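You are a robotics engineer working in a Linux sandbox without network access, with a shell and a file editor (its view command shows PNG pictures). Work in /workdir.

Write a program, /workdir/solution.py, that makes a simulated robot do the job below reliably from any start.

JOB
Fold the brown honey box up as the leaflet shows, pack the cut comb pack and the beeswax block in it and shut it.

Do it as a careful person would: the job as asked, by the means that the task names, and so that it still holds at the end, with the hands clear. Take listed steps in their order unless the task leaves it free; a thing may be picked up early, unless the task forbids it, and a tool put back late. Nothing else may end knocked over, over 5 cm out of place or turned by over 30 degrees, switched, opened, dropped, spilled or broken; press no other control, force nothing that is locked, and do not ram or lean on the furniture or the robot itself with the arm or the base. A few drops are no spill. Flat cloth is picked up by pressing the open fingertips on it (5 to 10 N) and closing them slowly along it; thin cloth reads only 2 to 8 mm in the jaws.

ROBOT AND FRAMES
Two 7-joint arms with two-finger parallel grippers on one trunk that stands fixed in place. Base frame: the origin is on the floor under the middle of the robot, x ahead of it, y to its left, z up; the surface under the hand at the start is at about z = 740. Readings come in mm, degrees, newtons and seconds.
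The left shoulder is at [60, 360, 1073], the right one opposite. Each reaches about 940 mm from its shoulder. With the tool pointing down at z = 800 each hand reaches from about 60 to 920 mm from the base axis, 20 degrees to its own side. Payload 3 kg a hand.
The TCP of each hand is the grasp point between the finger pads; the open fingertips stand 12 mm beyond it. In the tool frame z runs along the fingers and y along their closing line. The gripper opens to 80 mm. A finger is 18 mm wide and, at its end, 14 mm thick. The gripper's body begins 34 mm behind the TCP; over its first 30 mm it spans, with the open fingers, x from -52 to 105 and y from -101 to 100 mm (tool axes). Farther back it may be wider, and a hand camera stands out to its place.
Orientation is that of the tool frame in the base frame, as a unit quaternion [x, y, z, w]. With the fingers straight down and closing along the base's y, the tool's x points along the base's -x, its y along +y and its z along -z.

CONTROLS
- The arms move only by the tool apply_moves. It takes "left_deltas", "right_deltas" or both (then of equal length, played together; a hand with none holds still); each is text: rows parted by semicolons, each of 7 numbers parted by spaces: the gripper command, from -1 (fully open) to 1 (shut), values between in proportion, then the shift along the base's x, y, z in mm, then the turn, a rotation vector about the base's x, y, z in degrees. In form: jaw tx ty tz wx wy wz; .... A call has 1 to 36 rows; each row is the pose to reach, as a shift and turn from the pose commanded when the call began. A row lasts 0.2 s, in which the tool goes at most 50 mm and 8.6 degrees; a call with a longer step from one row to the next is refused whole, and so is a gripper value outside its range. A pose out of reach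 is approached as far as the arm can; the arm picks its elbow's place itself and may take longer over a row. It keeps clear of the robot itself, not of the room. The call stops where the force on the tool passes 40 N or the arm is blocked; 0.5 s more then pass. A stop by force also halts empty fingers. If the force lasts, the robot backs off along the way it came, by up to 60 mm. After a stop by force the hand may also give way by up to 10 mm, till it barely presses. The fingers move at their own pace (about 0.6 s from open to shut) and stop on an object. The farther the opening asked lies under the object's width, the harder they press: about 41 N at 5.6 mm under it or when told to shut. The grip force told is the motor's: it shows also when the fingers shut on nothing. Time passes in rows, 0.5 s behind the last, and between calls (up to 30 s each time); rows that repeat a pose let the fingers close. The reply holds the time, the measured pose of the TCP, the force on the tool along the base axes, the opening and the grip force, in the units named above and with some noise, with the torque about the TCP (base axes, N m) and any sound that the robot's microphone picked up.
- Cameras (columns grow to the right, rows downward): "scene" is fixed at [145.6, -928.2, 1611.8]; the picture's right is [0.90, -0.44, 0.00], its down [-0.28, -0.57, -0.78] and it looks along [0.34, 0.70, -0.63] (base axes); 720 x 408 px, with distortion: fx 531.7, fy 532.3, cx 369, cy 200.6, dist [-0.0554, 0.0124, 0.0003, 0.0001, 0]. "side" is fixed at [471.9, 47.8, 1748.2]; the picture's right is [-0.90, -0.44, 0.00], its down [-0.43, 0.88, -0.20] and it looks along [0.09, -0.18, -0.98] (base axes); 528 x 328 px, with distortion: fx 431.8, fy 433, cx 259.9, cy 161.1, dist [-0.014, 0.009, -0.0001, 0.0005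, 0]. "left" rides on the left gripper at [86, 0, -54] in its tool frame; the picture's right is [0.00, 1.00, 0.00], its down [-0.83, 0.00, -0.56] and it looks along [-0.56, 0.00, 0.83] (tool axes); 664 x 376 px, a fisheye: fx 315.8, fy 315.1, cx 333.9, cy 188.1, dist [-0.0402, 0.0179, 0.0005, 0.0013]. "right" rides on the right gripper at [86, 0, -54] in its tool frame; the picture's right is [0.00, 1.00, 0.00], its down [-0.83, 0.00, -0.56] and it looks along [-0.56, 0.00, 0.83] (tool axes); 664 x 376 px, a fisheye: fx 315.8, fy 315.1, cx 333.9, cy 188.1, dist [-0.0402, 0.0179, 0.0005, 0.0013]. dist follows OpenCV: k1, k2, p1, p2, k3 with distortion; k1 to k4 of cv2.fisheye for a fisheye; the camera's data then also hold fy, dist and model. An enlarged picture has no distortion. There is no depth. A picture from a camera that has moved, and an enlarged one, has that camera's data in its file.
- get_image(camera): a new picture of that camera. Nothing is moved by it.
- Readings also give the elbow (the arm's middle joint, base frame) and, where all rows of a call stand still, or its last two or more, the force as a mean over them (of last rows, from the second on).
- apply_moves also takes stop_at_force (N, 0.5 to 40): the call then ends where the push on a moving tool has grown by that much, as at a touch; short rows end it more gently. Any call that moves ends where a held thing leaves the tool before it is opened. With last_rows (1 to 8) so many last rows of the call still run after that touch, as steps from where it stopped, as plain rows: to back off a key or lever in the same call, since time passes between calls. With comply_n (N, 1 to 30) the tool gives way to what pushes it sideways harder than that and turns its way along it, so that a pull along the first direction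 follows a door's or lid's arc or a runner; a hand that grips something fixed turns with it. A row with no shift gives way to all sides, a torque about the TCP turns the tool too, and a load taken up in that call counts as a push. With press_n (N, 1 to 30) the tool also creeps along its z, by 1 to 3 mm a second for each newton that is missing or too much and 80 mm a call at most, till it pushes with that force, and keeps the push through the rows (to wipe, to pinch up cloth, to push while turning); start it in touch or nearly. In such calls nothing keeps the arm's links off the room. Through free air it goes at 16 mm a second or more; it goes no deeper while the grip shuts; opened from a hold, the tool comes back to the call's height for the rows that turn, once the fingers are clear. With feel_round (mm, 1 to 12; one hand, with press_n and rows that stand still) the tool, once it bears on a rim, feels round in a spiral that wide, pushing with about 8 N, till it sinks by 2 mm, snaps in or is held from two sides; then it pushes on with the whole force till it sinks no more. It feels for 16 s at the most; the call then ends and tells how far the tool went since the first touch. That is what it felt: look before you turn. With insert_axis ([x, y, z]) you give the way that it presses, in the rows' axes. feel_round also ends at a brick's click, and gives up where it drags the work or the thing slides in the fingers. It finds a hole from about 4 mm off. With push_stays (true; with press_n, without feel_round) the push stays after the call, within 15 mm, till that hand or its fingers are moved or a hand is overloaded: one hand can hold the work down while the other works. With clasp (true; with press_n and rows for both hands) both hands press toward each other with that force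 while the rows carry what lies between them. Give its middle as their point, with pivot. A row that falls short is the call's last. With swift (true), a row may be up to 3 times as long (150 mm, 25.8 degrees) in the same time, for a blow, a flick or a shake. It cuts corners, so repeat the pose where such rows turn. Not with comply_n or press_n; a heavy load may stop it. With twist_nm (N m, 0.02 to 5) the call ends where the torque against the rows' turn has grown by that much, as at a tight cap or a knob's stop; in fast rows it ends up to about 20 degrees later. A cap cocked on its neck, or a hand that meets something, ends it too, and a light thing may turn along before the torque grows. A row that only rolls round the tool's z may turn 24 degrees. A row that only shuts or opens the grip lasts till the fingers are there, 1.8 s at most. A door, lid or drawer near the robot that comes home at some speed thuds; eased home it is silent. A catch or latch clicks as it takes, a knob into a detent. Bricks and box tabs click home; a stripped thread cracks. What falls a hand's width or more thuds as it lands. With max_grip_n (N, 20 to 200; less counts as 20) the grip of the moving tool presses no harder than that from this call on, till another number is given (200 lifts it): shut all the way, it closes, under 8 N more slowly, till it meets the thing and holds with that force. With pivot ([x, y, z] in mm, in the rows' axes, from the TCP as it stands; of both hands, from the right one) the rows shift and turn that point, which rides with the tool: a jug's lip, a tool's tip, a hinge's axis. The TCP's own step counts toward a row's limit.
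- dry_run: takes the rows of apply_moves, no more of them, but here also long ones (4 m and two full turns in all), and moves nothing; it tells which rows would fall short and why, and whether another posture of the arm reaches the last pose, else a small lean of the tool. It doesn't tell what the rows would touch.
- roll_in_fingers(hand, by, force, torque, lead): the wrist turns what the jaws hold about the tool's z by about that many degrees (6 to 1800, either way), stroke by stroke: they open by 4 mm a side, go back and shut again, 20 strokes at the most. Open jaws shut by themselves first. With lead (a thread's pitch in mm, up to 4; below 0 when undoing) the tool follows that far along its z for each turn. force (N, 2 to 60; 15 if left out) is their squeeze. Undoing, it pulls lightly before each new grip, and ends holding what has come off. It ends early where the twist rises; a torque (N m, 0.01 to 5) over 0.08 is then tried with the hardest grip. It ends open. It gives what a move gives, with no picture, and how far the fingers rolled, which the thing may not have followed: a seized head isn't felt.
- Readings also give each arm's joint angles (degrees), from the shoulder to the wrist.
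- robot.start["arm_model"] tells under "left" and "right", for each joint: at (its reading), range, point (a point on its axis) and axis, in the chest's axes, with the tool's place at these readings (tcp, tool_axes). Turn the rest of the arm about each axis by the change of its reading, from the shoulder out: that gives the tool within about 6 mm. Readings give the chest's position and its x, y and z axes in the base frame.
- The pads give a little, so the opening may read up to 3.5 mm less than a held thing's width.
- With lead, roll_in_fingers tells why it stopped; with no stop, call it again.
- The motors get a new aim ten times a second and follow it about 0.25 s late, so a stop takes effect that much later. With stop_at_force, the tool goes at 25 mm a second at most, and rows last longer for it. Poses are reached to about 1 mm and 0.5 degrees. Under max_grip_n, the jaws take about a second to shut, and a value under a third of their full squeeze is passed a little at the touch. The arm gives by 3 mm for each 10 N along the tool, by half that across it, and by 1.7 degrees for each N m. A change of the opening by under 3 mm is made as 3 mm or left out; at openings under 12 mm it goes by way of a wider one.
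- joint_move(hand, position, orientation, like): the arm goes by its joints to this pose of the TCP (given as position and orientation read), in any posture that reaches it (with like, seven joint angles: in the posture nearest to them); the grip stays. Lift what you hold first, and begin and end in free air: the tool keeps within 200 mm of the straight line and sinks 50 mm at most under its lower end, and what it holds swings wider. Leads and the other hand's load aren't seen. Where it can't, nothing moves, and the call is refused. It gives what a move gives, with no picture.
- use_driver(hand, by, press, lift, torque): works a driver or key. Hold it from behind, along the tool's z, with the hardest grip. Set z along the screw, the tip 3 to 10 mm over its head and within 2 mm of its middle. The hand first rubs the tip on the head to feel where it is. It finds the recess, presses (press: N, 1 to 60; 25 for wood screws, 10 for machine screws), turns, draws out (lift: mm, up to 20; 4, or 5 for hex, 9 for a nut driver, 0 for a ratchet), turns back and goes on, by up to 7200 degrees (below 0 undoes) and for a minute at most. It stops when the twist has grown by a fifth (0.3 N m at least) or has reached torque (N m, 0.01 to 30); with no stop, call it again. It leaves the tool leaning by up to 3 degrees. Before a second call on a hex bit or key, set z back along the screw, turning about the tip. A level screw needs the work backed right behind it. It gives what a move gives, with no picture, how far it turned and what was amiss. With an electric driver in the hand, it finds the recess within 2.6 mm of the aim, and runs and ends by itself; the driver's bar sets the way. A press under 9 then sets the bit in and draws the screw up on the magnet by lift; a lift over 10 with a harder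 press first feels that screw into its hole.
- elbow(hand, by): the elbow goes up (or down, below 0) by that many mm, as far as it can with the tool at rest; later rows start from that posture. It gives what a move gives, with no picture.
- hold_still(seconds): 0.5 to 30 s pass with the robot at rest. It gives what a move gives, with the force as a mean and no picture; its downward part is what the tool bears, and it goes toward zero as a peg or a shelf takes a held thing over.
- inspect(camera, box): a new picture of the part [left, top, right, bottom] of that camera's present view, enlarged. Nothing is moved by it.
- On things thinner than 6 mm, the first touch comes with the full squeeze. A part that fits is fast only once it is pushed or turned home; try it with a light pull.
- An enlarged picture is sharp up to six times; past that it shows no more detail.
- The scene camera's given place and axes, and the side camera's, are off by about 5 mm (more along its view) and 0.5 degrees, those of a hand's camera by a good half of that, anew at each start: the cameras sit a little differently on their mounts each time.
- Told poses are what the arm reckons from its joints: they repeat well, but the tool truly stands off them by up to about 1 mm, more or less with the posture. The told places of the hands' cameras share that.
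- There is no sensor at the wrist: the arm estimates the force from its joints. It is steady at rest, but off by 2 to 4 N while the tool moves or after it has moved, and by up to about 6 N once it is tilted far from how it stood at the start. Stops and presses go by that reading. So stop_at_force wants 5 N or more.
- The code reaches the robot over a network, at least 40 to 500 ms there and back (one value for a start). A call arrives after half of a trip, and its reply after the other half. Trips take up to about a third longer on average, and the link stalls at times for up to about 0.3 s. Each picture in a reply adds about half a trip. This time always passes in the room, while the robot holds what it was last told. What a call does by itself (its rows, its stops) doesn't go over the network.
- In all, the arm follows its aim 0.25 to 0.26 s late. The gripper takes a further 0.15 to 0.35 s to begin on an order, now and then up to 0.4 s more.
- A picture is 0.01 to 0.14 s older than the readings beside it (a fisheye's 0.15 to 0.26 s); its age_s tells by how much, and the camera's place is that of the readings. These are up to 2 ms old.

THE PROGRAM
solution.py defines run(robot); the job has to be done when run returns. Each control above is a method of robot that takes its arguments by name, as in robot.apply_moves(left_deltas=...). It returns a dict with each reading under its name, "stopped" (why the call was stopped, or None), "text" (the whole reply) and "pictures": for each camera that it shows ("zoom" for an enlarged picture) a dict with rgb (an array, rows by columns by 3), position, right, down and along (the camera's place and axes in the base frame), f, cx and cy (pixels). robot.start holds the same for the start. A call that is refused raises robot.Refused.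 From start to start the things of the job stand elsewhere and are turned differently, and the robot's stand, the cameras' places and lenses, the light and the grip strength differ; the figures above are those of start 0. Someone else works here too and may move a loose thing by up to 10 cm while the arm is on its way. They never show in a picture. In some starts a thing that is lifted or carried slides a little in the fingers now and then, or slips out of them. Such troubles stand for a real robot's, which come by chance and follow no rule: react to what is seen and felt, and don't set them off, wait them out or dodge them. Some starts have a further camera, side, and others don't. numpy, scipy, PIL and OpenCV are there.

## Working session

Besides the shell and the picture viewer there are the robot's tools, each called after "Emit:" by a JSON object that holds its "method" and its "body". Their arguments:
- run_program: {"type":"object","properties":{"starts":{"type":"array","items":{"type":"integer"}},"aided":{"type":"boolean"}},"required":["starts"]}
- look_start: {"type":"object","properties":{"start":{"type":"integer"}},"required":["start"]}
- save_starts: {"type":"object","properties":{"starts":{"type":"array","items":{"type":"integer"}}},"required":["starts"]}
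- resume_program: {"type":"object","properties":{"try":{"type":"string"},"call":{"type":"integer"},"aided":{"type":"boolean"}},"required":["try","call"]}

Start 0 reads:
time_s: 0.0
left_position: [497.7, 189.0, 984.5]
left_orientation: [0.0, 1.0, -0.001, 0.0]
left_force: [0.0, 0.0, 0.0]
left_ft_torque: [0.0, 0.0, 0.0]
left_finger_gap: 80.0
left_finger_force: 0.0
left_joint angles: [16.3, -6.4, 5.0, 140.0, 0.8, 46.4, 20.7]
left_elbow: [102.0, 340.0, 1396.0]
right_position: [531.6, -234.5, 1012.1]
right_orientation: [-0.001, 1.0, 0.0, -0.001]
right_force: [0.0, 0.0, 0.0]
right_ft_torque: [0.0, 0.0, 0.0]
right_finger_gap: 80.0
right_finger_force: 0.0
right_joint angles: [9.3, -6.0, 5.5, 134.8, 0.8, 51.2, 14.2]
right_elbow: [106.8, -344.1, 1396.1]
chest position: [0.2, -0.1, 1073.0]
chest axes: [[1.0, 0.0004, 0.0], [-0.0004, 1.0, 0.0], [0.0, 0.0, 1.0]]
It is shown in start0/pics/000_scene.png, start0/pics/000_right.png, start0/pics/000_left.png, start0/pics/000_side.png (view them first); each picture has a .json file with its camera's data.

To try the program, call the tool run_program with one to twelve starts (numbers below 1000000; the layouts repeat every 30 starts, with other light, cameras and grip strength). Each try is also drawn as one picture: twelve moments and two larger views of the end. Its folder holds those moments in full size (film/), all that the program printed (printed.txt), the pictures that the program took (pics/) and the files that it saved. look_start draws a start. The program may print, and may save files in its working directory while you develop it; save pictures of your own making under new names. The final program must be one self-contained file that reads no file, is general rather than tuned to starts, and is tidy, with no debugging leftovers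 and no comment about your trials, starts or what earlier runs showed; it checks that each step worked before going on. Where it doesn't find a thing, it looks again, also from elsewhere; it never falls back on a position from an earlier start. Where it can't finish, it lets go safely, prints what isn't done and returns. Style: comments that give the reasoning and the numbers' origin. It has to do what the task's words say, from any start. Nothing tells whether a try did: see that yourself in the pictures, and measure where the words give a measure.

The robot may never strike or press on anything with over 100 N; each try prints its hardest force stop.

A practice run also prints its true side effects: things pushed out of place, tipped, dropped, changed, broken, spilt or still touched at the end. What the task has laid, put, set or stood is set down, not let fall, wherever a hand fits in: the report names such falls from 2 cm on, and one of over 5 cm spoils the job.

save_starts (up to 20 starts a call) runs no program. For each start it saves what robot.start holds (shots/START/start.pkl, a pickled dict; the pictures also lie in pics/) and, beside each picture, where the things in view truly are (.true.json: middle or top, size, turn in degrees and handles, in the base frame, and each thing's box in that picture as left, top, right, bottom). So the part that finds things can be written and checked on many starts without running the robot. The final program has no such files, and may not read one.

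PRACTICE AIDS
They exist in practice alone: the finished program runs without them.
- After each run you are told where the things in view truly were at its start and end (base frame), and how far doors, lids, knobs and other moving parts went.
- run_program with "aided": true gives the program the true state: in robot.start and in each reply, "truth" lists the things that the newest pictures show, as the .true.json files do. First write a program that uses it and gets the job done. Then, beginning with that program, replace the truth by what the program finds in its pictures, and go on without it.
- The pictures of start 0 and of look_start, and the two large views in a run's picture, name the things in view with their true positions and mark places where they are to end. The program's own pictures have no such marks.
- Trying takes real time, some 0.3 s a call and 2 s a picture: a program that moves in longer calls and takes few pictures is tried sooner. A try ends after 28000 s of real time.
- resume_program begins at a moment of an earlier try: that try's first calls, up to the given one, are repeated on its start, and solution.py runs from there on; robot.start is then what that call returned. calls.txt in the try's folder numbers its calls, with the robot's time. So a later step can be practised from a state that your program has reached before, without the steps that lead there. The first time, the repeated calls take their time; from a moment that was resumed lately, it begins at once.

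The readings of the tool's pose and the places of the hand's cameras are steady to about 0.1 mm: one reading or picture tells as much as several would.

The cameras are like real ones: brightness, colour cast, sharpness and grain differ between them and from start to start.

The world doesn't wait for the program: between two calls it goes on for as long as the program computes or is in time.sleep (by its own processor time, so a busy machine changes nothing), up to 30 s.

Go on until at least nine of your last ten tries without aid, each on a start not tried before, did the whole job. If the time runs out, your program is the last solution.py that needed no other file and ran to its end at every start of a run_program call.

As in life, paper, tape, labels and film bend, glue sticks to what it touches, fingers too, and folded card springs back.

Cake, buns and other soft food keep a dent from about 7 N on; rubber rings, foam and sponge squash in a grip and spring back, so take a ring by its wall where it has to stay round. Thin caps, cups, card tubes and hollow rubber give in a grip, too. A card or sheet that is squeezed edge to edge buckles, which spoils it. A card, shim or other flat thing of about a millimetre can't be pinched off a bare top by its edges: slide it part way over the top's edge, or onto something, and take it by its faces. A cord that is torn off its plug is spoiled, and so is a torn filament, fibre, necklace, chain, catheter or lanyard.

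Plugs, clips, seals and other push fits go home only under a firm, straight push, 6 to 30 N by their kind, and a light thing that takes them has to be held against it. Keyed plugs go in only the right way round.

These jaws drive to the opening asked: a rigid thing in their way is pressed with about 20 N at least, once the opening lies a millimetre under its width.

```bash
cd /workdir; ls -laR . | head -50; for f in start0/pics/*.json; do echo $f; cat $f; echo; done; nproc; free -g; python3 --version
```

```text
.:
total 16
drwxr-xr-x  4 agent agent 4096 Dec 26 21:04 .
drwxr-xr-x 22 root  root  4096 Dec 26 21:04 ..
drwxr-xr-x  2 agent agent 4096 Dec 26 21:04 pics
drwxr-xr-x  3 agent agent 4096 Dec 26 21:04 start0

./pics:
total 8
drwxr-xr-x 2 agent agent 4096 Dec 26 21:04 .
drwxr-xr-x 4 agent agent 4096 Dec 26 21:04 ..

./start0:
total 12
drwxr-xr-x 3 agent agent 4096 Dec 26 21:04 .
drwxr-xr-x 4 agent agent 4096 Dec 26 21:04 ..
drwxr-xr-x 2 agent agent 4096 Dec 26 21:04 pics

./start0/pics:
total 1360
drwxr-xr-x 2 agent agent   4096 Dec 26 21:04 .
drwxr-xr-x 3 agent agent   4096 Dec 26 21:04 ..
-rw-r--r-- 1 agent agent    270 Jan  1  1970 000_left.json
-rw-r--r-- 1 agent agent 322808 Jan  1  1970 000_left.png
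-rw-r--r-- 1 agent agent    270 Jan  1  1970 000_right.json
-rw-r--r-- 1 agent agent 301402 Jan  1  1970 000_right.png
-rw-r--r-- 1 agent agent    273 Jan  1  1970 000_scene.json
-rw-r--r-- 1 agent agent 453413 Jan  1  1970 000_scene.png
-rw-r--r-- 1 agent agent    273 Jan  1  1970 000_side.json
-rw-r--r-- 1 agent agent 284631 Jan  1  1970 000_side.png
start0/pics/000_left.json
{"position": [410.9, 188.6, 1038.4], "right": [-0.0013, 1.0, -0.0001], "down": [0.8282, 0.0011, 0.5605], "along": [0.5605, 0.0007, -0.8282], "f": 315.8, "cx": 333.9, "cy": 188.1, "fy": 315.1, "dist": [-0.0402, 0.0179, 0.0005, 0.0013], "model": "fisheye", "age_s": 0.189}
start0/pics/000_right.json
{"position": [445.2, -234.8, 1066.1], "right": [-0.0024, 1.0, 0.0016], "down": [0.8291, 0.0011, 0.5591], "along": [0.5591, 0.0026, -0.8291], "f": 315.8, "cx": 333.9, "cy": 188.1, "fy": 315.1, "dist": [-0.0402, 0.0179, 0.0005, 0.0013], "model": "fisheye", "age_s": 0.248}
start0/pics/000_scene.json
{"position": [145.6, -928.2, 1611.8], "right": [0.8977, -0.4406, 0.0], "down": [-0.278, -0.5664, -0.7758], "along": [0.3418, 0.6964, -0.631], "f": 531.7, "cx": 369.0, "cy": 200.6, "fy": 532.3, "dist": [-0.0554, 0.0124, 0.0003, 0.0001, 0], "model": "radial", "age_s": 0.065}
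start0/pics/000_side.json
{"position": [471.9, 47.8, 1748.2], "right": [-0.8966, -0.4428, 0.0], "down": [-0.4342, 0.8793, -0.1955], "along": [0.0866, -0.1753, -0.9807], "f": 431.8, "cx": 259.9, "cy": 161.1, "fy": 433.0, "dist": [-0.014, 0.009, -0.0001, 0.0005, 0], "model": "radial", "age_s": 0.119}
2
               total        used        free      shared  buff/cache   available
Mem:               3           0           3           0           0           3
Swap:              0           0           0
Python 3.13.15
```

View /workdir/start0/pics/000_scene.png

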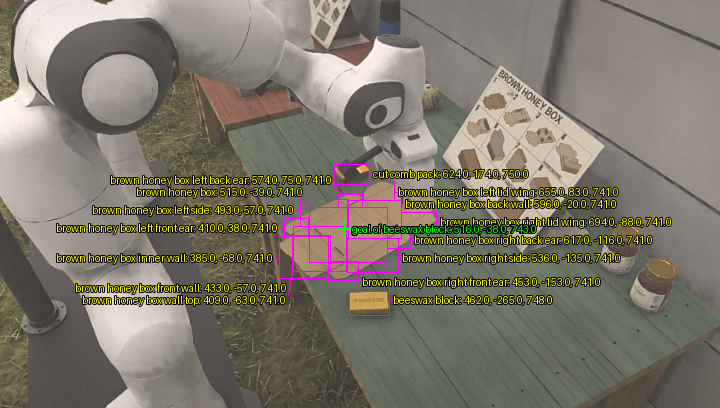

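View /workdir/start0/pics/000_right.png

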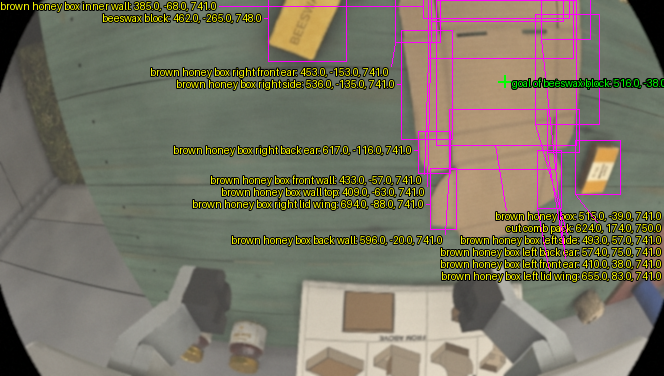

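View /workdir/start0/pics/000_left.png

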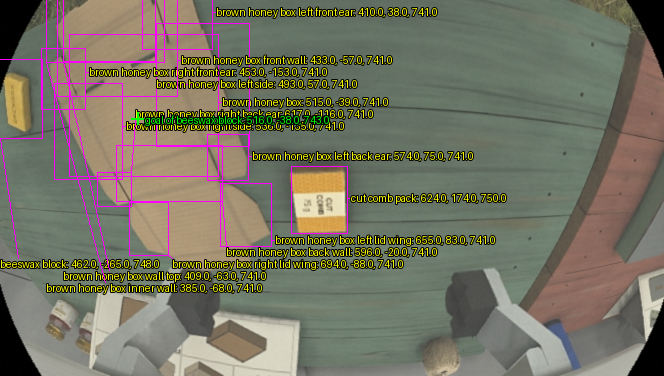

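View /workdir/start0/pics/000_side.png

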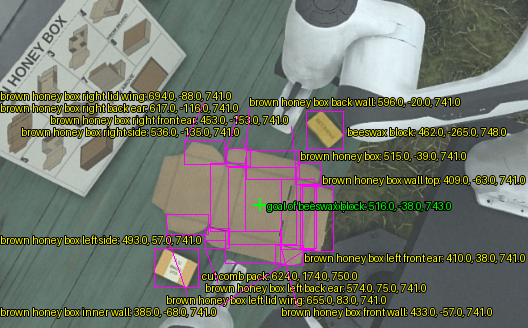

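Emit:
{"method": "save_starts", "body": {"starts": [0,1,2,3,4,5,6,7,8,9,10,11,12,13,14,15,16,17,18,19]}}

```text
shots/0: start.pkl, pics/000_scene.true.json, pics/000_right.true.json, pics/000_left.true.json, pics/000_side.true.json
shots/1: start.pkl, pics/000_scene.true.json, pics/000_right.true.json, pics/000_left.true.json, pics/000_side.true.json
shots/2: start.pkl, pics/000_scene.true.json, pics/000_right.true.json, pics/000_left.true.json, pics/000_side.true.json
shots/3: start.pkl, pics/000_scene.true.json, pics/000_right.true.json, pics/000_left.true.json, pics/000_side.true.json
shots/4: start.pkl, pics/000_scene.true.json, pics/000_right.true.json, pics/000_left.true.json, pics/000_side.true.json
shots/5: start.pkl, pics/000_scene.true.json, pics/000_right.true.json, pics/000_left.true.json, pics/000_side.true.json
shots/6: start.pkl, pics/000_scene.true.json, pics/000_right.true.json, pics/000_left.true.json, pics/000_side.true.json
shots/7: start.pkl, pics/000_scene.true.json, pics/000_right.true.json, pics/000_left.true.json, pics/000_side.true.json
shots/8: start.pkl, pics/000_scene.true.json, pics/000_right.true.json, pics/000_left.true.json, pics/000_side.true.json
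shots/9: start.pkl, pics/000_scene.true.json, pics/000_right.true.json, pics/000_left.true.json, pics/000_side.true.json
shots/10: start.pkl, pics/000_scene.true.json, pics/000_right.true.json, pics/000_left.true.json, pics/000_side.true.json
shots/11: start.pkl, pics/000_scene.true.json, pics/000_right.true.json, pics/000_left.true.json, pics/000_side.true.json
shots/12: start.pkl, pics/000_scene.true.json, pics/000_right.true.json, pics/000_left.true.json, pics/000_side.true.json
shots/13: start.pkl, pics/000_scene.true.json, pics/000_right.true.json, pics/000_left.true.json, pics/000_side.true.json
shots/14: start.pkl, pics/000_scene.true.json, pics/000_right.true.json, pics/000_left.true.json, pics/000_side.true.json
shots/15: start.pkl, pics/000_scene.true.json, pics/000_right.true.json, pics/000_left.true.json, pics/000_side.true.json
shots/16: start.pkl, pics/000_scene.true.json, pics/000_right.true.json, pics/000_left.true.json, pics/000_side.true.json
shots/17: start.pkl, pics/000_scene.true.json, pics/000_right.true.json, pics/000_left.true.json, pics/000_side.true.json
shots/18: start.pkl, pics/000_scene.true.json, pics/000_right.true.json, pics/000_left.true.json, pics/000_side.true.json
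shots/19: start.pkl, pics/000_scene.true.json, pics/000_right.true.json, pics/000_left.true.json, pics/000_side.true.json
```

```bash
cd /workdir; ls -R shots/0; python3 -c "
import json,pickle
d=json.load(open('shots/0/pics/000_side.true.json'))
for t in (d if isinstance(d,list) else d.items()): print(t)
s=pickle.load(open('shots/0/start.pkl','rb'))
for k,v in s.items():
    if k!='pictures': print(k,':',v)
for k,v in s['pictures'].items(): print(k,{a:(b if a!='rgb' else b.shape) for a,b in v.items()})
"
```

```text
shots/0:
pics
start.pkl

shots/0/pics:
000_left.json
000_left.png
000_left.true.json
000_right.json
000_right.png
000_right.true.json
000_scene.json
000_scene.png
000_scene.true.json
000_side.json
000_side.png
000_side.true.json
('time_s', 0.0)
('things', [{'name': 'brown honey box', 'centre': [515.0, -39.0, 741.0], 'size': [153.0, 123.0, 3.0], 'yaw': -77.0, 'tilt': 0, 'foot_top_z': [740.0, 743.0], 'box': [228, 167, 296, 244]}, {'name': 'cut comb pack', 'centre': [624.0, 174.0, 750.0], 'size': [82.0, 56.0, 20.0], 'yaw': 3.0, 'tilt': 0, 'foot_top_z': [740.0, 760.0], 'box': [154, 248, 198, 287]}, {'name': 'brown honey box inside', 'top': [516.0, -38.0, 743.0], 'size': [126.0, 86.0], 'yaw': -77.0}, {'name': 'beeswax block', 'centre': [462.0, -265.0, 748.0], 'size': [80.0, 48.0, 17.0], 'yaw': 157.0, 'tilt': 0, 'foot_top_z': [740.0, 757.0], 'box': [306, 111, 343, 149]}, {'name': 'brown honey box left side', 'centre': [493.0, 57.0, 741.0], 'moves': 'turns', 'axis': [0.98, 0.22, 0.0], 'pivot': [498.0, 36.0, 741.0], 'now': 0.0, 'shut_open': [90.0, 0.0], 'box': [225, 231, 280, 263]}, {'name': 'brown honey box left back ear', 'centre': [574.0, 75.0, 741.0], 'handles': [[593.0, 70.0, 741.0]], 'moves': 'turns', 'axis': [0.22, -0.98, 0.0], 'pivot': [550.0, 70.0, 741.0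], 'now': 0.0, 'shut_open': [90.0, 0.0], 'box': [205, 228, 229, 248]}, {'name': 'brown honey box right side', 'centre': [536.0, -135.0, 741.0], 'moves': 'turns', 'axis': [-0.98, -0.22, 0.0], 'pivot': [531.0, -113.0, 741.0], 'now': 0.0, 'shut_open': [90.0, 0.0], 'box': [246, 150, 299, 179]}, {'name': 'brown honey box right front ear', 'centre': [453.0, -153.0, 741.0], 'handles': [[432.0, -154.0, 741.0]], 'moves': 'turns', 'axis': [-0.22, 0.98, 0.0], 'pivot': [480.0, -148.0, 741.0], 'now': -0.0, 'shut_open': [90.0, 0.0], 'box': [295, 163, 321, 184]}, {'name': 'brown honey box left front ear', 'centre': [410.0, 38.0, 741.0], 'handles': [[391.0, 25.0, 741.0]], 'moves': 'turns', 'axis': [-0.22, 0.98, 0.0], 'pivot': [436.0, 45.0, 741.0], 'now': -0.0, 'shut_open': [90.0, 0.0], 'box': [275, 245, 303, 265]}, {'name': 'brown honey box right back ear', 'centre': [617.0, -116.0, 741.0], 'handles': [[634.0, -108.0, 741.0]], 'moves': 'turns', 'axis': [0.22, -0.98, 0.0], 'pivot': [593.0, -122.0, 741.0], 'now': 0.0, 'shut_open': [90.0, 0.0], 'box': [226, 148, 250, 166]}, {'name': 'brown honey box left lid wing', 'centre': [655.0, 83.0, 741.0], 'handles': [[662.0, 96.0, 741.0]], 'moves': 'turns', 'axis': [0.98, 0.22, 0.0], 'pivot': [656.0, 67.0, 741.0], 'now': 0.0, 'shut_open': [90.0, 0.0], 'box': [166, 214, 208, 234]}, {'name': 'brown honey box back wall', 'centre': [596.0, -20.0, 741.0], 'moves': 'turns', 'axis': [0.22, -0.98, 0.0], 'pivot': [575.0, -25.0, 741.0], 'now': -0.0, 'shut_open': [90.0, 0.0], 'box': [210, 163, 245, 231]}, {'name': 'brown honey box front wall', 'centre': [433.0, -57.0, 741.0], 'moves': 'turns', 'axis': [-0.22, 0.98, 0.0], 'pivot': [455.0, -52.0, 741.0], 'now': -0.0, 'shut_open': [90.0, 0.0], 'box': [281, 179, 314, 249]}, {'name': 'brown honey box wall top', 'centre':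 [409.0, -63.0, 741.0], 'moves': 'turns', 'axis': [-0.22, 0.98, 0.0], 'pivot': [413.0, -62.0, 741.0], 'now': -0.0, 'shut_open': [90.0, 0.0], 'box': [300, 185, 316, 248]}, {'name': 'brown honey box right lid wing', 'centre': [694.0, -88.0, 741.0], 'handles': [[706.0, -97.0, 741.0]], 'moves': 'turns', 'axis': [-0.98, -0.22, 0.0], 'pivot': [688.0, -73.0, 741.0], 'now': 0.0, 'shut_open': [90.0, 0.0], 'box': [184, 141, 224, 164]}, {'name': 'brown honey box inner wall', 'centre': [385.0, -68.0, 741.0], 'handles': [[372.0, -71.0, 741.0]], 'moves': 'turns', 'axis': [-0.22, 0.98, 0.0], 'pivot': [406.0, -63.0, 741.0], 'now': -0.0, 'shut_open': [90.0, 0.0], 'box': [302, 186, 333, 251]}])
stopped : None
text : time_s: 0.0
left_position: [497.7, 189.0, 984.5]
left_orientation: [0.0, 1.0, -0.001, 0.0]
left_force: [0.0, 0.0, 0.0]
left_ft_torque: [0.0, 0.0, 0.0]
left_finger_gap: 80.0
left_finger_force: 0.0
left_joint angles: [16.3, -6.4, 5.0, 140.0, 0.8, 46.4, 20.7]
left_elbow: [102.0, 340.0, 1396.0]
right_position: [531.6, -234.5, 1012.1]
right_orientation: [-0.001, 1.0, 0.0, -0.001]
right_force: [0.0, 0.0, 0.0]
right_ft_torque: [0.0, 0.0, 0.0]
right_finger_gap: 80.0
right_finger_force: 0.0
right_joint angles: [9.3, -6.0, 5.5, 134.8, 0.8, 51.2, 14.2]
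right_elbow: [106.8, -344.1, 1396.1]
chest position: [0.2, -0.1, 1073.0]
chest axes: [[1.0, 0.0004, 0.0], [-0.0004, 1.0, 0.0], [0.0, 0.0, 1.0]]
time_s : 0.0
left_position : [497.7, 189.0, 984.5]
left_orientation : [0.0, 1.0, -0.001, 0.0]
left_force : [0.0, 0.0, 0.0]
left_ft_torque : [0.0, 0.0, 0.0]
left_finger_gap : 80.0
left_finger_force : 0.0
left_joint angles : [16.3, -6.4, 5.0, 140.0, 0.8, 46.4, 20.7]
left_elbow : [102.0, 340.0, 1396.0]
right_position : [531.6, -234.5, 1012.1]
right_orientation : [-0.001, 1.0, 0.0, -0.001]
right_force : [0.0, 0.0, 0.0]
right_ft_torque : [0.0, 0.0, 0.0]
right_finger_gap : 80.0
right_finger_force : 0.0
right_joint angles : [9.3, -6.0, 5.5, 134.8, 0.8, 51.2, 14.2]
right_elbow : [106.8, -344.1, 1396.1]
chest position : [0.2, -0.1, 1073.0]
chest axes : [[1.0, 0.0004, 0.0], [-0.0004, 1.0, 0.0], [0.0, 0.0, 1.0]]
arm_model : {'left': {'at': [16.34, -6.43, 5.0, 139.95, 0.83, 46.42, 20.72], 'range': [[-164.0, 164.0], [-99.0, 99.0], [-164.0, 164.0], [6.0, 174.0], [-164.0, 164.0], [-33.0, 179.0], [-209.0, 119.0]], 'point': [[60.0, 360.0, 0.0], [60.0, 360.0, 0.0], [26.0, 370.0, 314.0], [102.4, 340.1, 323.2], [415.4, 220.1, 118.5], [415.4, 220.1, 118.5], [497.7, 188.9, 11.5]], 'axis': [[0.0, 0.0, -1.0], [0.2813, 0.9596, 0.0], [0.1075, -0.0315, -0.9937], [0.3634, 0.9316, 0.0098], [-0.6777, 0.2571, 0.6889], [0.354, 0.9352, -0.0008], [-0.0003, 0.0009, 1.0]], 'slides': [False, False, False, False, False, False, False], 'tcp': [497.7, 188.8, -88.5], 'tool_axes': [[-1.0, 0.0003, -0.0003], [0.0003, 1.0, -0.0009], [0.0003, -0.0009, -1.0]]}, 'right': {'at': [9.34, -5.97, 5.48, 134.8, 0.82, 51.21, 14.22], 'range': [[-164.0, 164.0], [-99.0, 99.0], [-164.0, 164.0], [6.0, 174.0], [-164.0, 164.0], [-33.0, 179.0], [-209.0, 119.0]], 'point': [[60.0, -360.0, 0.0],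 [60.0, -360.0, 0.0], [27.6, -365.3, 314.3], [106.9, -344.3, 322.8], [446.5, -256.5, 146.2], [446.5, -256.5, 146.2], [531.6, -234.7, 39.1]], 'axis': [[0.0, 0.0, 1.0], [-0.1623, 0.9867, 0.0], [-0.1026, -0.0169, 0.9946], [-0.2553, 0.9668, -0.0099], [0.7545, 0.1928, -0.6274], [-0.2466, 0.9691, 0.0012], [-0.0014, 0.0009, -1.0]], 'slides': [False, False, False, False, False, False, False], 'tcp': [531.5, -234.6, -60.9], 'tool_axes': [[-1.0, -0.001, 0.0014], [-0.001, 1.0, 0.0009], [-0.0014, 0.0009, -1.0]]}}
scene {'position': array([ 145.6, -928.2, 1611.8]), 'right': array([ 0.8977, -0.4406,  0.    ]), 'down': array([-0.278 , -0.5664, -0.7758]), 'along': array([ 0.3418,  0.6964, -0.631 ]), 'f': 531.7, 'cx': 369.0, 'cy': 200.6, 'fy': 532.3, 'dist': array([-0.0554,  0.0124,  0.0003,  0.0001,  0.    ]), 'model': 'radial', 'age_s': 0.065, 'rgb': (408, 720, 3)}
right {'position': array([ 445.2, -234.8, 1066.1]), 'right': array([-0.0024,  1.    ,  0.0016]), 'down': array([0.8291, 0.0011, 0.5591]), 'along': array([ 0.5591,  0.0026, -0.8291]), 'f': 315.8, 'cx': 333.9, 'cy': 188.1, 'fy': 315.1, 'dist': array([-0.0402,  0.0179,  0.0005,  0.0013]), 'model': 'fisheye', 'age_s': 0.248, 'rgb': (376, 664, 3)}
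left {'position': array([ 410.9,  188.6, 1038.4]), 'right': array([-1.3e-03,  1.0e+00, -1.0e-04]), 'down': array([0.8282, 0.0011, 0.5605]), 'along': array([ 5.605e-01,  7.000e-04, -8.282e-01]), 'f': 315.8, 'cx': 333.9, 'cy': 188.1, 'fy': 315.1, 'dist': array([-0.0402,  0.0179,  0.0005,  0.0013]), 'model': 'fisheye', 'age_s': 0.189, 'rgb': (376, 664, 3)}
side {'position': array([ 471.9,   47.8, 1748.2]), 'right': array([-0.8966, -0.4428,  0.    ]), 'down': array([-0.4342,  0.8793, -0.1955]), 'along': array([ 0.0866, -0.1753, -0.9807]), 'f': 431.8, 'cx': 259.9, 'cy': 161.1, 'fy': 433.0, 'dist': array([-0.014 ,  0.009 , -0.0001,  0.0005,  0.    ]), 'model': 'radial', 'age_s': 0.119, 'rgb': (328, 528, 3)}
```

Emit:
{"method": "save_starts", "body": {"starts": [20,21,22,23,24,25,26,27,28,29]}}

```text
shots/20: start.pkl, pics/000_scene.true.json, pics/000_right.true.json, pics/000_left.true.json, pics/000_side.true.json
shots/21: start.pkl, pics/000_scene.true.json, pics/000_right.true.json, pics/000_left.true.json, pics/000_side.true.json
shots/22: start.pkl, pics/000_scene.true.json, pics/000_right.true.json, pics/000_left.true.json, pics/000_side.true.json
shots/23: start.pkl, pics/000_scene.true.json, pics/000_right.true.json, pics/000_left.true.json, pics/000_side.true.json
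shots/24: start.pkl, pics/000_scene.true.json, pics/000_right.true.json, pics/000_left.true.json, pics/000_side.true.json
shots/25: start.pkl, pics/000_scene.true.json, pics/000_right.true.json, pics/000_left.true.json, pics/000_side.true.json
shots/26: start.pkl, pics/000_scene.true.json, pics/000_right.true.json, pics/000_left.true.json, pics/000_side.true.json
shots/27: start.pkl, pics/000_scene.true.json, pics/000_right.true.json, pics/000_left.true.json, pics/000_side.true.json
shots/28: start.pkl, pics/000_scene.true.json, pics/000_right.true.json, pics/000_left.true.json, pics/000_side.true.json
shots/29: start.pkl, pics/000_scene.true.json, pics/000_right.true.json, pics/000_left.true.json, pics/000_side.true.json
```

```bash
cd /workdir; mkdir -p tools view; cat > tools/summ.py <<'E'
import json,glob,pickle
for s in range(30):
    T={}
    cams=[]
    for f in sorted(glob.glob(f'shots/{s}/pics/*.true.json')):
        cams.append(f.split('_')[-1].split('.')[0])
        for t in json.load(open(f))['things']: T[t['name']]=t
    st=pickle.load(open(f'shots/{s}/start.pkl','rb'))
    print(s,cams, 'L',st['left_position'],'R',st['right_position'])
    for n,t in T.items():
        if 'size' in t: print('    ',n,t.get('centre',t.get('top')),t['size'],t['yaw'])
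E
python3 tools/summ.py
```

```text
0 ['left', 'right', 'scene', 'side'] L [497.7, 189.0, 984.5] R [531.6, -234.5, 1012.1]
     brown honey box [515.0, -39.0, 741.0] [153.0, 123.0, 3.0] -77.0
     cut comb pack [624.0, 174.0, 750.0] [82.0, 56.0, 20.0] 3.0
     brown honey box inside [516.0, -38.0, 743.0] [126.0, 86.0] -77.0
     beeswax block [462.0, -265.0, 748.0] [80.0, 48.0, 17.0] 157.0
1 ['left', 'right', 'scene', 'side'] L [460.3, 303.9, 994.0] R [649.9, -116.5, 1031.7]
     brown honey box [507.0, 98.0, 741.0] [153.0, 123.0, 3.0] -113.0
     cut comb pack [499.0, 313.0, 750.0] [82.0, 56.0, 20.0] -132.0
     brown honey box inside [508.0, 98.0, 743.0] [126.0, 86.0] -113.0
     beeswax block [479.0, -99.0, 748.0] [80.0, 48.0, 17.0] -107.0
     lid [920.0, -260.0, 832.0] [60.0, 59.0, 14.0] -78.0
2 ['left', 'right', 'scene', 'side'] L [539.0, 273.7, 984.0] R [568.6, -277.8, 1018.1]
     brown honey box [577.0, -33.0, 741.0] [153.0, 123.0, 3.0] -58.0
     cut comb pack [516.0, 313.0, 750.0] [82.0, 56.0, 20.0] -32.0
     brown honey box inside [579.0, -32.0, 743.0] [126.0, 86.0] -58.0
     beeswax block [757.0, -168.0, 748.0] [80.0, 48.0, 17.0] -11.0
3 ['left', 'right', 'scene', 'side'] L [460.3, 293.4, 980.5] R [571.8, -151.1, 1052.9]
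     brown honey box [538.0, 86.0, 741.0] [153.0, 123.0, 3.0] -99.0
     cut comb pack [524.0, 250.0, 750.0] [82.0, 56.0, 20.0] -168.0
     brown honey box inside [539.0, 86.0, 743.0] [126.0, 86.0] -99.0
     beeswax block [471.0, -151.0, 748.0] [80.0, 48.0, 17.0] -34.0
4 ['left', 'right', 'scene', 'side'] L [680.1, 2.6, 994.1] R [421.2, -388.2, 1060.6]
     brown honey box [445.0, -176.0, 741.0] [153.0, 123.0, 3.0] -86.0
     cut comb pack [444.0, 139.0, 750.0] [82.0, 56.0, 20.0] -93.0
     brown honey box inside [447.0, -176.0, 743.0] [126.0, 86.0] -86.0
     beeswax block [389.0, -361.0, 748.0] [80.0, 48.0, 17.0] 20.0
     leaflet [879.0, -62.0, 873.0] [420.0, 193.0, 265.0] -93.0
5 ['left', 'right', 'scene', 'side'] L [620.3, 148.5, 1029.8] R [554.1, -300.9, 1066.2]
     brown honey box [481.0, -61.0, 741.0] [153.0, 123.0, 3.0] -90.0
     cut comb pack [527.0, 220.0, 750.0] [82.0, 56.0, 20.0] -14.0
     brown honey box inside [483.0, -61.0, 743.0] [126.0, 86.0] -90.0
     beeswax block [529.0, -324.0, 748.0] [80.0, 48.0, 17.0] 92.0
     leaflet [885.0, -42.0, 873.0] [420.0, 193.0, 265.0] -87.0
6 ['left', 'right', 'scene', 'side'] L [398.0, 345.7, 1051.4] R [483.6, -42.3, 1022.7]
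     brown honey box [562.0, 153.0, 741.0] [153.0, 123.0, 3.0] 74.0
     cut comb pack [342.0, 330.0, 750.0] [82.0, 56.0, 20.0] -36.0
     brown honey box inside [560.0, 154.0, 743.0] [126.0, 86.0] 74.0
     beeswax block [426.0, -185.0, 748.0] [80.0, 48.0, 17.0] -56.0
7 ['left', 'right', 'scene', 'side'] L [503.9, 347.8, 1005.4] R [591.4, -165.0, 984.7]
     brown honey box [477.0, 108.0, 741.0] [153.0, 123.0, 3.0] 118.0
     cut comb pack [517.0, 340.0, 750.0] [82.0, 56.0, 20.0] 128.0
     brown honey box inside [475.0, 107.0, 743.0] [126.0, 86.0] 118.0
     beeswax block [451.0, -145.0, 748.0] [80.0, 48.0, 17.0] -134.0
     lid [870.0, -260.0, 832.0] [60.0, 59.0, 14.0] -78.0
     honey jar [870.0, -260.0, 788.0] [70.0, 70.0, 96.0] -78.0
8 ['left', 'right', 'scene', 'side'] L [480.6, 189.6, 978.5] R [633.0, -249.7, 1082.5]
     brown honey box [639.0, 39.0, 741.0] [153.0, 123.0, 3.0] 140.0
     cut comb pack [649.0, 354.0, 750.0] [82.0, 56.0, 20.0] -29.0
     brown honey box inside [638.0, 38.0, 743.0] [126.0, 86.0] 140.0
     beeswax block [573.0, -238.0, 748.0] [80.0, 48.0, 17.0] 68.0
9 ['left', 'right', 'scene', 'side'] L [562.0, 274.4, 1013.5] R [589.7, -112.5, 1066.3]
     brown honey box [619.0, 63.0, 741.0] [153.0, 123.0, 3.0] -89.0
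     cut comb pack [568.0, 324.0, 750.0] [82.0, 56.0, 20.0] -132.0
     brown honey box inside [620.0, 63.0, 743.0] [126.0, 86.0] -89.0
     beeswax block [708.0, -135.0, 748.0] [80.0, 48.0, 17.0] 52.0
10 ['left', 'right', 'scene', 'side'] L [397.5, 348.0, 978.6] R [480.2, -65.8, 1041.2]
     brown honey box [540.0, 204.0, 741.0] [153.0, 123.0, 3.0] 62.0
     cut comb pack [707.0, 337.0, 750.0] [82.0, 56.0, 20.0] -136.0
     brown honey box inside [538.0, 205.0, 743.0] [126.0, 86.0] 62.0
     beeswax block [474.0, -95.0, 748.0] [80.0, 48.0, 17.0] -139.0
11 ['left', 'right', 'scene', 'side'] L [476.6, 227.8, 991.1] R [557.6, -162.5, 973.6]
     brown honey box [520.0, 70.0, 741.0] [153.0, 123.0, 3.0] -161.0
     cut comb pack [321.0, 114.0, 750.0] [82.0, 56.0, 20.0] 140.0
     brown honey box inside [521.0, 68.0, 743.0] [126.0, 86.0] -161.0
     beeswax block [379.0, -272.0, 748.0] [80.0, 48.0, 17.0] -4.0
12 ['left', 'right', 'scene', 'side'] L [576.9, 389.4, 1022.8] R [407.0, -53.7, 1080.9]
     brown honey box [400.0, 83.0, 741.0] [153.0, 123.0, 3.0] -69.0
     cut comb pack [327.0, 283.0, 750.0] [82.0, 56.0, 20.0] -98.0
     brown honey box inside [401.0, 83.0, 743.0] [126.0, 86.0] -69.0
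     beeswax block [423.0, -177.0, 748.0] [80.0, 48.0, 17.0] 12.0
     ball of twine [860.0, 510.0, 775.0] [73.0, 73.0, 70.0] -90.0
13 ['left', 'right', 'scene', 'side'] L [617.1, 252.9, 1024.4] R [553.4, -244.2, 1049.9]
     brown honey box [464.0, 21.0, 741.0] [153.0, 123.0, 3.0] -169.0
     cut comb pack [510.0, 227.0, 750.0] [82.0, 56.0, 20.0] 134.0
     brown honey box inside [465.0, 19.0, 743.0] [126.0, 86.0] -169.0
     beeswax block [393.0, -244.0, 748.0] [80.0, 48.0, 17.0] -38.0
     leaflet [778.0, -125.0, 873.0] [420.0, 193.0, 265.0] -104.0
14 ['left', 'right', 'scene', 'side'] L [574.5, 298.6, 1048.4] R [607.4, -173.8, 1056.2]
     brown honey box [489.0, 65.0, 741.0] [153.0, 123.0, 3.0] -116.0
     cut comb pack [482.0, 302.0, 750.0] [82.0, 56.0, 20.0] -37.0
     brown honey box inside [490.0, 64.0, 743.0] [126.0, 86.0] -116.0
     beeswax block [602.0, -248.0, 748.0] [80.0, 48.0, 17.0] -179.0
     leaflet [865.0, 147.0, 873.0] [420.0, 193.0, 265.0] -83.0
15 ['left', 'right', 'scene', 'side'] L [635.1, 246.7, 1065.7] R [608.4, -320.4, 1016.3]
     brown honey box [490.0, 56.0, 741.0] [153.0, 123.0, 3.0] -107.0
     cut comb pack [677.0, 151.0, 750.0] [82.0, 56.0, 20.0] -176.0
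     brown honey box inside [491.0, 55.0, 743.0] [126.0, 86.0] -107.0
     beeswax block [422.0, -243.0, 748.0] [80.0, 48.0, 17.0] -177.0
     lid [950.0, -470.0, 832.0] [60.0, 59.0, 14.0] -110.0
16 ['left', 'right', 'scene', 'side'] L [501.1, 287.0, 1041.7] R [610.4, -188.7, 989.4]
     brown honey box [535.0, 7.0, 741.0] [153.0, 123.0, 3.0] 106.0
     cut comb pack [579.0, 220.0, 750.0] [82.0, 56.0, 20.0] -32.0
     brown honey box inside [533.0, 7.0, 743.0] [126.0, 86.0] 106.0
     beeswax block [522.0, -169.0, 748.0] [80.0, 48.0, 17.0] 171.0
17 ['left', 'right', 'scene', 'side'] L [609.6, 334.8, 1059.3] R [572.8, -195.1, 1080.7]
     brown honey box [425.0, 59.0, 741.0] [153.0, 123.0, 3.0] -109.0
     cut comb pack [515.0, 274.0, 750.0] [82.0, 56.0, 20.0] 113.0
     brown honey box inside [427.0, 59.0, 743.0] [126.0, 86.0] -109.0
     beeswax block [466.0, -137.0, 748.0] [80.0, 48.0, 17.0] -133.0
     leaflet [778.0, 160.0, 873.0] [420.0, 193.0, 265.0] -76.0
     lid [870.0, -310.0, 832.0] [60.0, 59.0, 14.0] -78.0
     ball of twine [860.0, 510.0, 775.0] [73.0, 73.0, 70.0] -90.0
18 ['left', 'right', 'scene', 'side'] L [527.5, 241.6, 992.2] R [623.4, -315.3, 989.7]
     brown honey box [451.0, -31.0, 741.0] [153.0, 123.0, 3.0] -81.0
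     cut comb pack [480.0, 270.0, 750.0] [82.0, 56.0, 20.0] 0.0
     brown honey box inside [453.0, -31.0, 743.0] [126.0, 86.0] -81.0
     beeswax block [431.0, -219.0, 748.0] [80.0, 48.0, 17.0] -26.0
     lid [900.0, -470.0, 832.0] [60.0, 59.0, 14.0] -110.0
     leaflet [809.0, 105.0, 873.0] [420.0, 193.0, 265.0] -82.0
19 ['left', 'right', 'scene', 'side'] L [581.3, 262.7, 1077.3] R [479.1, -207.2, 1011.7]
     brown honey box [438.0, 25.0, 741.0] [153.0, 123.0, 3.0] -111.0
     cut comb pack [588.0, 242.0, 750.0] [82.0, 56.0, 20.0] 56.0
     brown honey box inside [439.0, 24.0, 743.0] [126.0, 86.0] -111.0
     beeswax block [435.0, -240.0, 748.0] [80.0, 48.0, 17.0] 111.0
20 ['left', 'right', 'scene', 'side'] L [570.0, 126.5, 1049.8] R [541.7, -313.5, 1068.2]
     brown honey box [379.0, -36.0, 741.0] [153.0, 123.0, 3.0] -113.0
     cut comb pack [481.0, 194.0, 750.0] [82.0, 56.0, 20.0] 172.0
     brown honey box inside [380.0, -37.0, 743.0] [126.0, 86.0] -113.0
     beeswax block [341.0, -330.0, 748.0] [80.0, 48.0, 17.0] -169.0
     leaflet [798.0, -21.0, 873.0] [420.0, 193.0, 265.0] -86.0
     lid [850.0, -470.0, 832.0] [60.0, 59.0, 14.0] -110.0
21 ['left', 'right', 'scene', 'side'] L [614.7, 318.2, 1052.3] R [572.0, -211.8, 1002.2]
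     brown honey box [472.0, 45.0, 741.0] [153.0, 123.0, 3.0] 102.0
     cut comb pack [326.0, 191.0, 750.0] [82.0, 56.0, 20.0] 67.0
     brown honey box inside [470.0, 45.0, 743.0] [126.0, 86.0] 102.0
     beeswax block [379.0, -202.0, 748.0] [80.0, 48.0, 17.0] 102.0
     leaflet [816.0, 102.0, 873.0] [420.0, 193.0, 265.0] -87.0
     lid [870.0, -360.0, 832.0] [60.0, 59.0, 14.0] -78.0
     ball of twine [860.0, 460.0, 775.0] [73.0, 73.0, 70.0] -90.0
22 ['left', 'right', 'scene', 'side'] L [493.4, 399.2, 1012.5] R [570.8, -127.4, 1025.3]
     brown honey box [468.0, 85.0, 741.0] [153.0, 123.0, 3.0] -79.0
     cut comb pack [522.0, 446.0, 750.0] [82.0, 56.0, 20.0] 14.0
     brown honey box inside [470.0, 86.0, 743.0] [126.0, 86.0] -79.0
     beeswax block [469.0, -136.0, 748.0] [80.0, 48.0, 17.0] -147.0
23 ['left', 'right', 'scene', 'side'] L [561.2, 385.1, 1080.3] R [484.2, -38.3, 1029.2]
     brown honey box [406.0, 117.0, 741.0] [153.0, 123.0, 3.0] -151.0
     cut comb pack [460.0, 320.0, 750.0] [82.0, 56.0, 20.0] -146.0
     brown honey box inside [407.0, 115.0, 743.0] [126.0, 86.0] -151.0
     beeswax block [314.0, -88.0, 748.0] [80.0, 48.0, 17.0] 129.0
24 ['left', 'right', 'scene', 'side'] L [443.3, 322.2, 995.7] R [481.5, -60.8, 1023.4]
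     brown honey box [473.0, 143.0, 741.0] [153.0, 123.0, 3.0] 107.0
     cut comb pack [476.0, 308.0, 750.0] [82.0, 56.0, 20.0] 28.0
     brown honey box inside [471.0, 143.0, 743.0] [126.0, 86.0] 107.0
     beeswax block [470.0, -103.0, 748.0] [80.0, 48.0, 17.0] 88.0
25 ['left', 'right', 'scene', 'side'] L [450.3, 282.3, 1048.0] R [628.1, -162.7, 1051.5]
     brown honey box [587.0, -10.0, 741.0] [153.0, 123.0, 3.0] -165.0
     cut comb pack [478.0, 308.0, 750.0] [82.0, 56.0, 20.0] 175.0
     brown honey box inside [587.0, -12.0, 743.0] [126.0, 86.0] -165.0
     beeswax block [414.0, -60.0, 748.0] [80.0, 48.0, 17.0] -66.0
26 ['left', 'right', 'scene', 'side'] L [510.0, 376.4, 979.4] R [481.4, -58.1, 988.1]
     brown honey box [417.0, 133.0, 741.0] [153.0, 123.0, 3.0] -59.0
     cut comb pack [407.0, 322.0, 750.0] [82.0, 56.0, 20.0] -63.0
     brown honey box inside [419.0, 134.0, 743.0] [126.0, 86.0] -59.0
     beeswax block [304.0, -71.0, 748.0] [80.0, 48.0, 17.0] 151.0
27 ['left', 'right', 'scene', 'side'] L [590.7, 158.4, 998.5] R [471.7, -215.4, 1022.3]
     brown honey box [550.0, -29.0, 741.0] [153.0, 123.0, 3.0] -54.0
     cut comb pack [577.0, 223.0, 750.0] [82.0, 56.0, 20.0] -73.0
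     brown honey box inside [552.0, -28.0, 743.0] [126.0, 86.0] -54.0
     beeswax block [454.0, -324.0, 748.0] [80.0, 48.0, 17.0] 49.0
28 ['left', 'right', 'scene', 'side'] L [556.0, 114.0, 1046.9] R [492.4, -240.1, 1012.4]
     brown honey box [544.0, -92.0, 741.0] [153.0, 123.0, 3.0] 104.0
     cut comb pack [515.0, 209.0, 750.0] [82.0, 56.0, 20.0] 146.0
     brown honey box inside [542.0, -92.0, 743.0] [126.0, 86.0] 104.0
     beeswax block [624.0, -321.0, 748.0] [80.0, 48.0, 17.0] -73.0
29 ['left', 'right', 'scene', 'side'] L [579.6, 287.7, 1027.6] R [629.7, -223.0, 1060.4]
     brown honey box [600.0, -17.0, 741.0] [153.0, 123.0, 3.0] -74.0
     cut comb pack [606.0, 234.0, 750.0] [82.0, 56.0, 20.0] -32.0
     brown honey box inside [602.0, -17.0, 743.0] [126.0, 86.0] -74.0
     beeswax block [471.0, -196.0, 748.0] [80.0, 48.0, 17.0] 176.0
```

```bash
cd /workdir; python3 -c "
from PIL import Image
im=Image.new('RGB',(720*3,408*4))
for i in range(12):
    im.paste(Image.open(f'shots/{i}/pics/000_scene.png'),((i%3)*720,(i//3)*408))
im.save('view/scenes.png')
"
```

```text
(no output)
```

View /workdir/view/scenes.png

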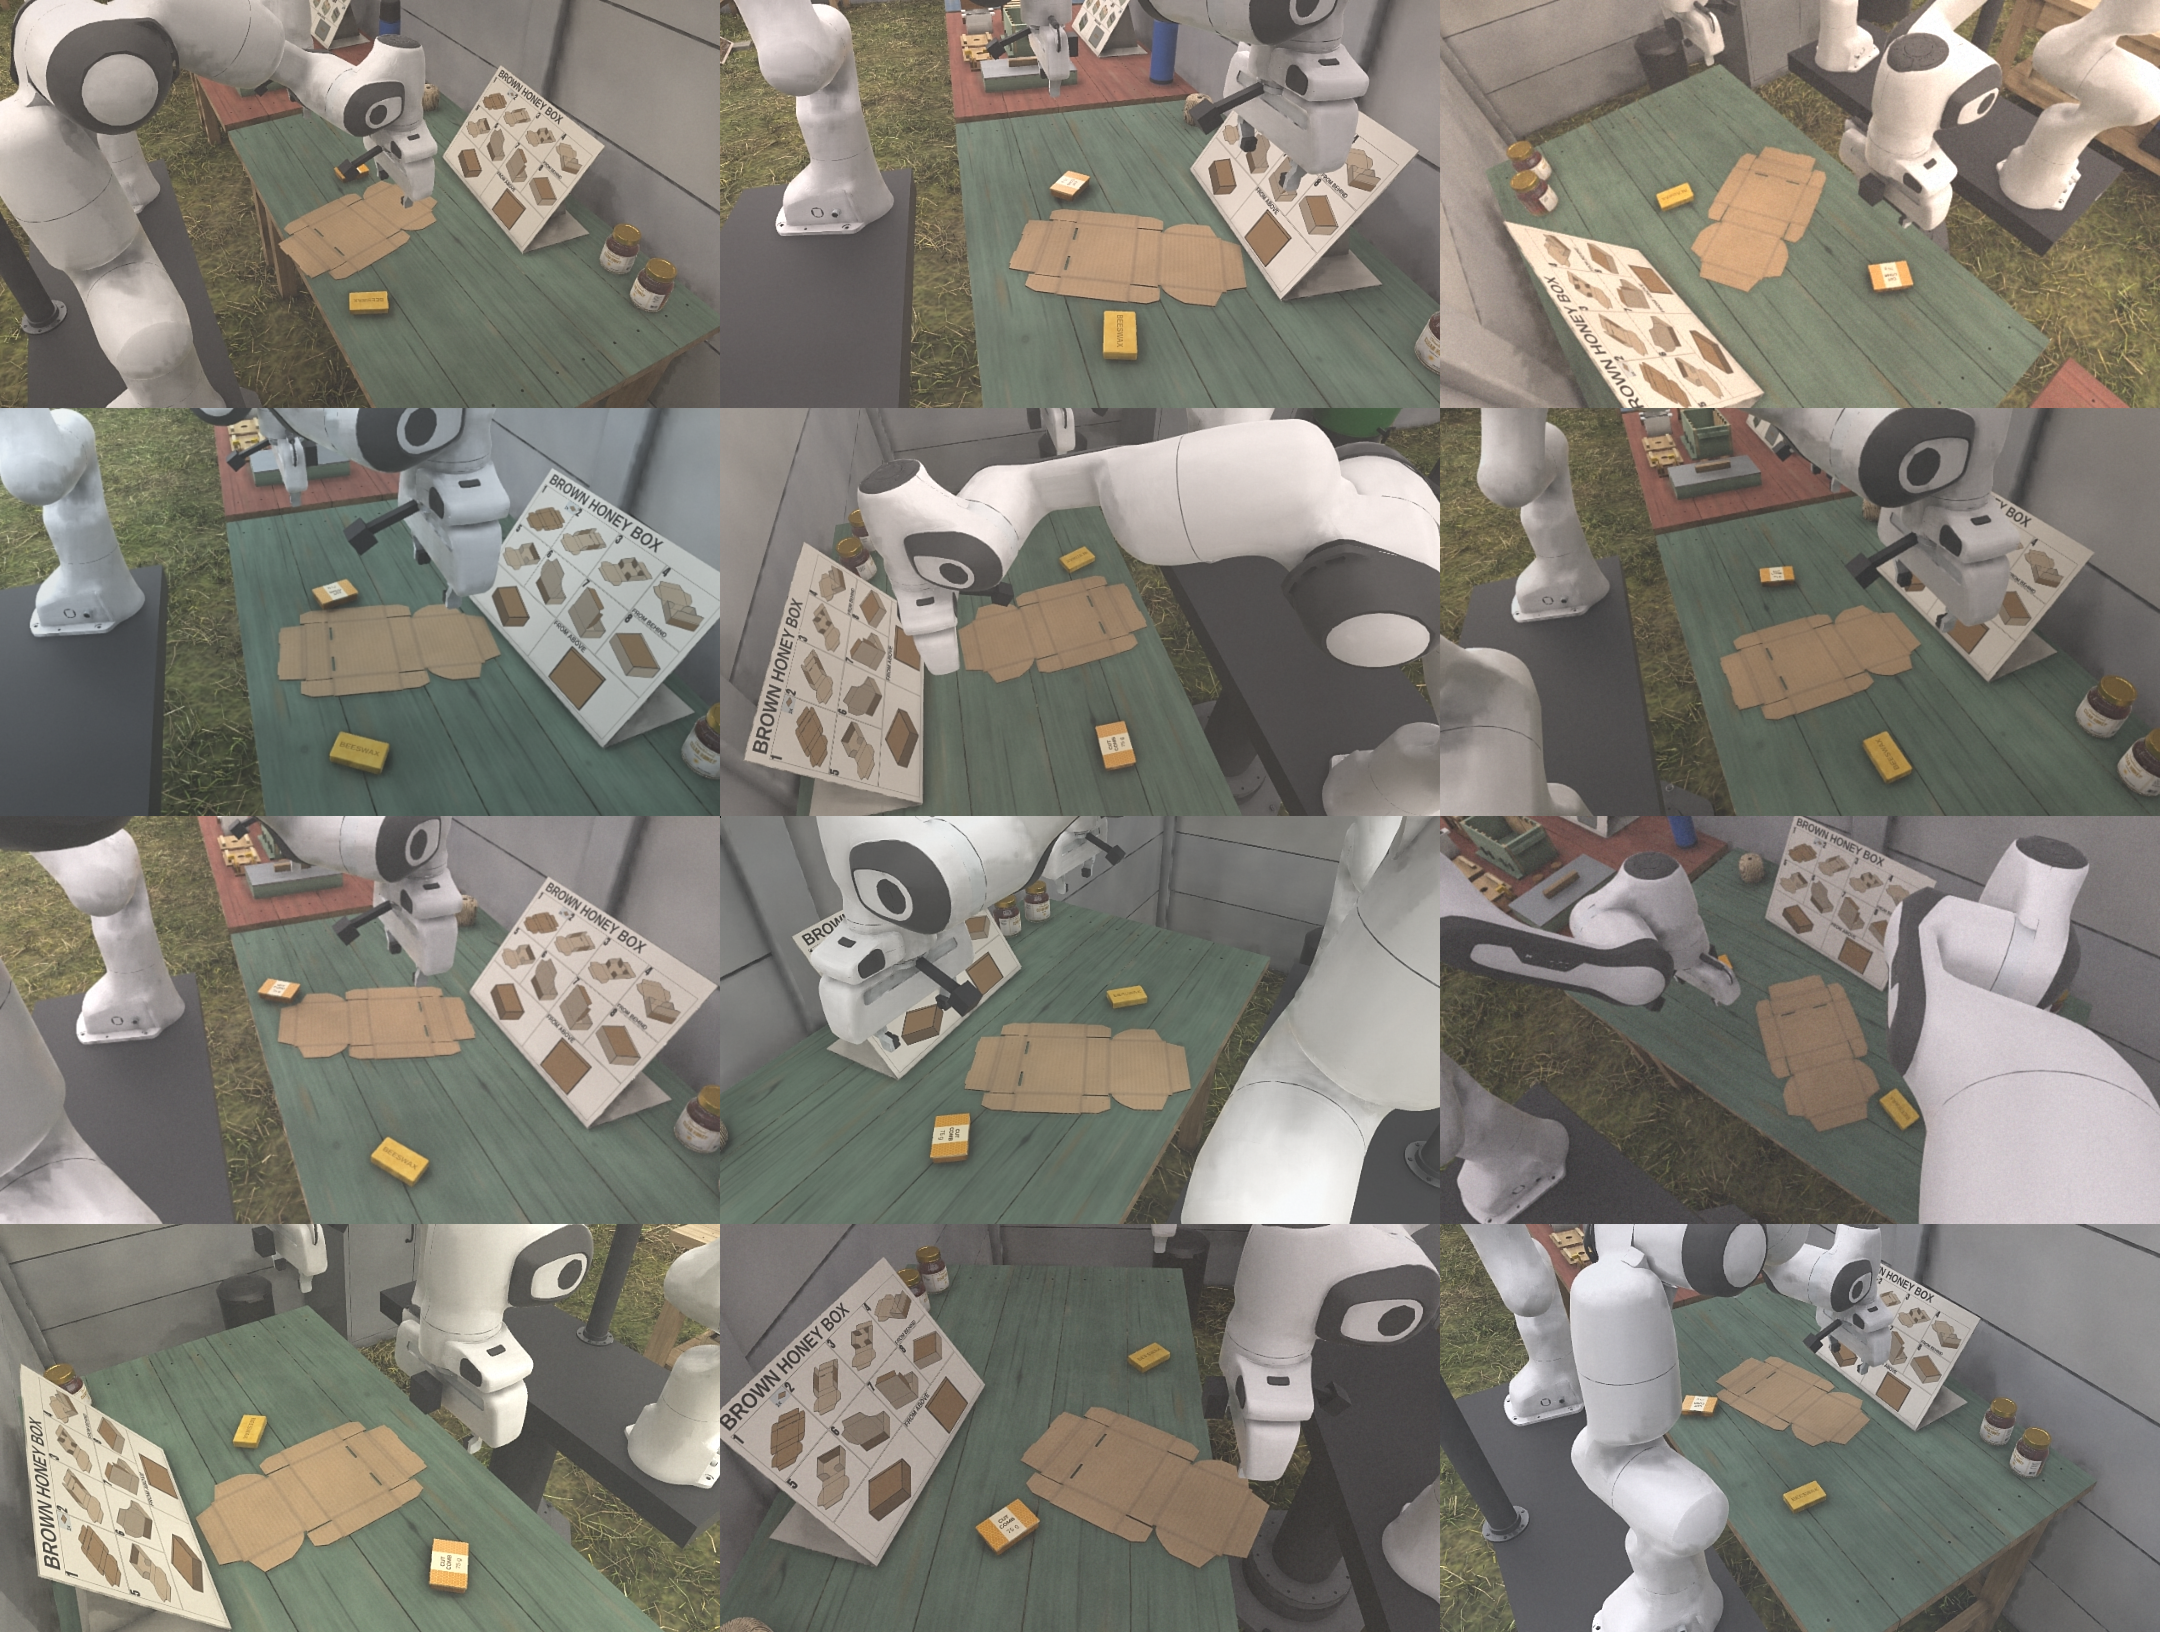

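```bash
cd /workdir; cat > solution.py <<'E'
import numpy as np
from PIL import Image
def run(robot):
    print({k:v for k,v in robot.start.items() if k in ('truth',)})
    for i,b in enumerate([[470,55,720,320],[500,80,620,170],[580,110,710,210],[480,130,600,220],[560,170,690,270],[490,200,620,310],[260,160,490,260]]):
        r=robot.inspect(camera='scene',box=b)
        print(r['text'])
        print(r['pictures']['zoom']['rgb'].shape)
E
```

```text
(no output)
```

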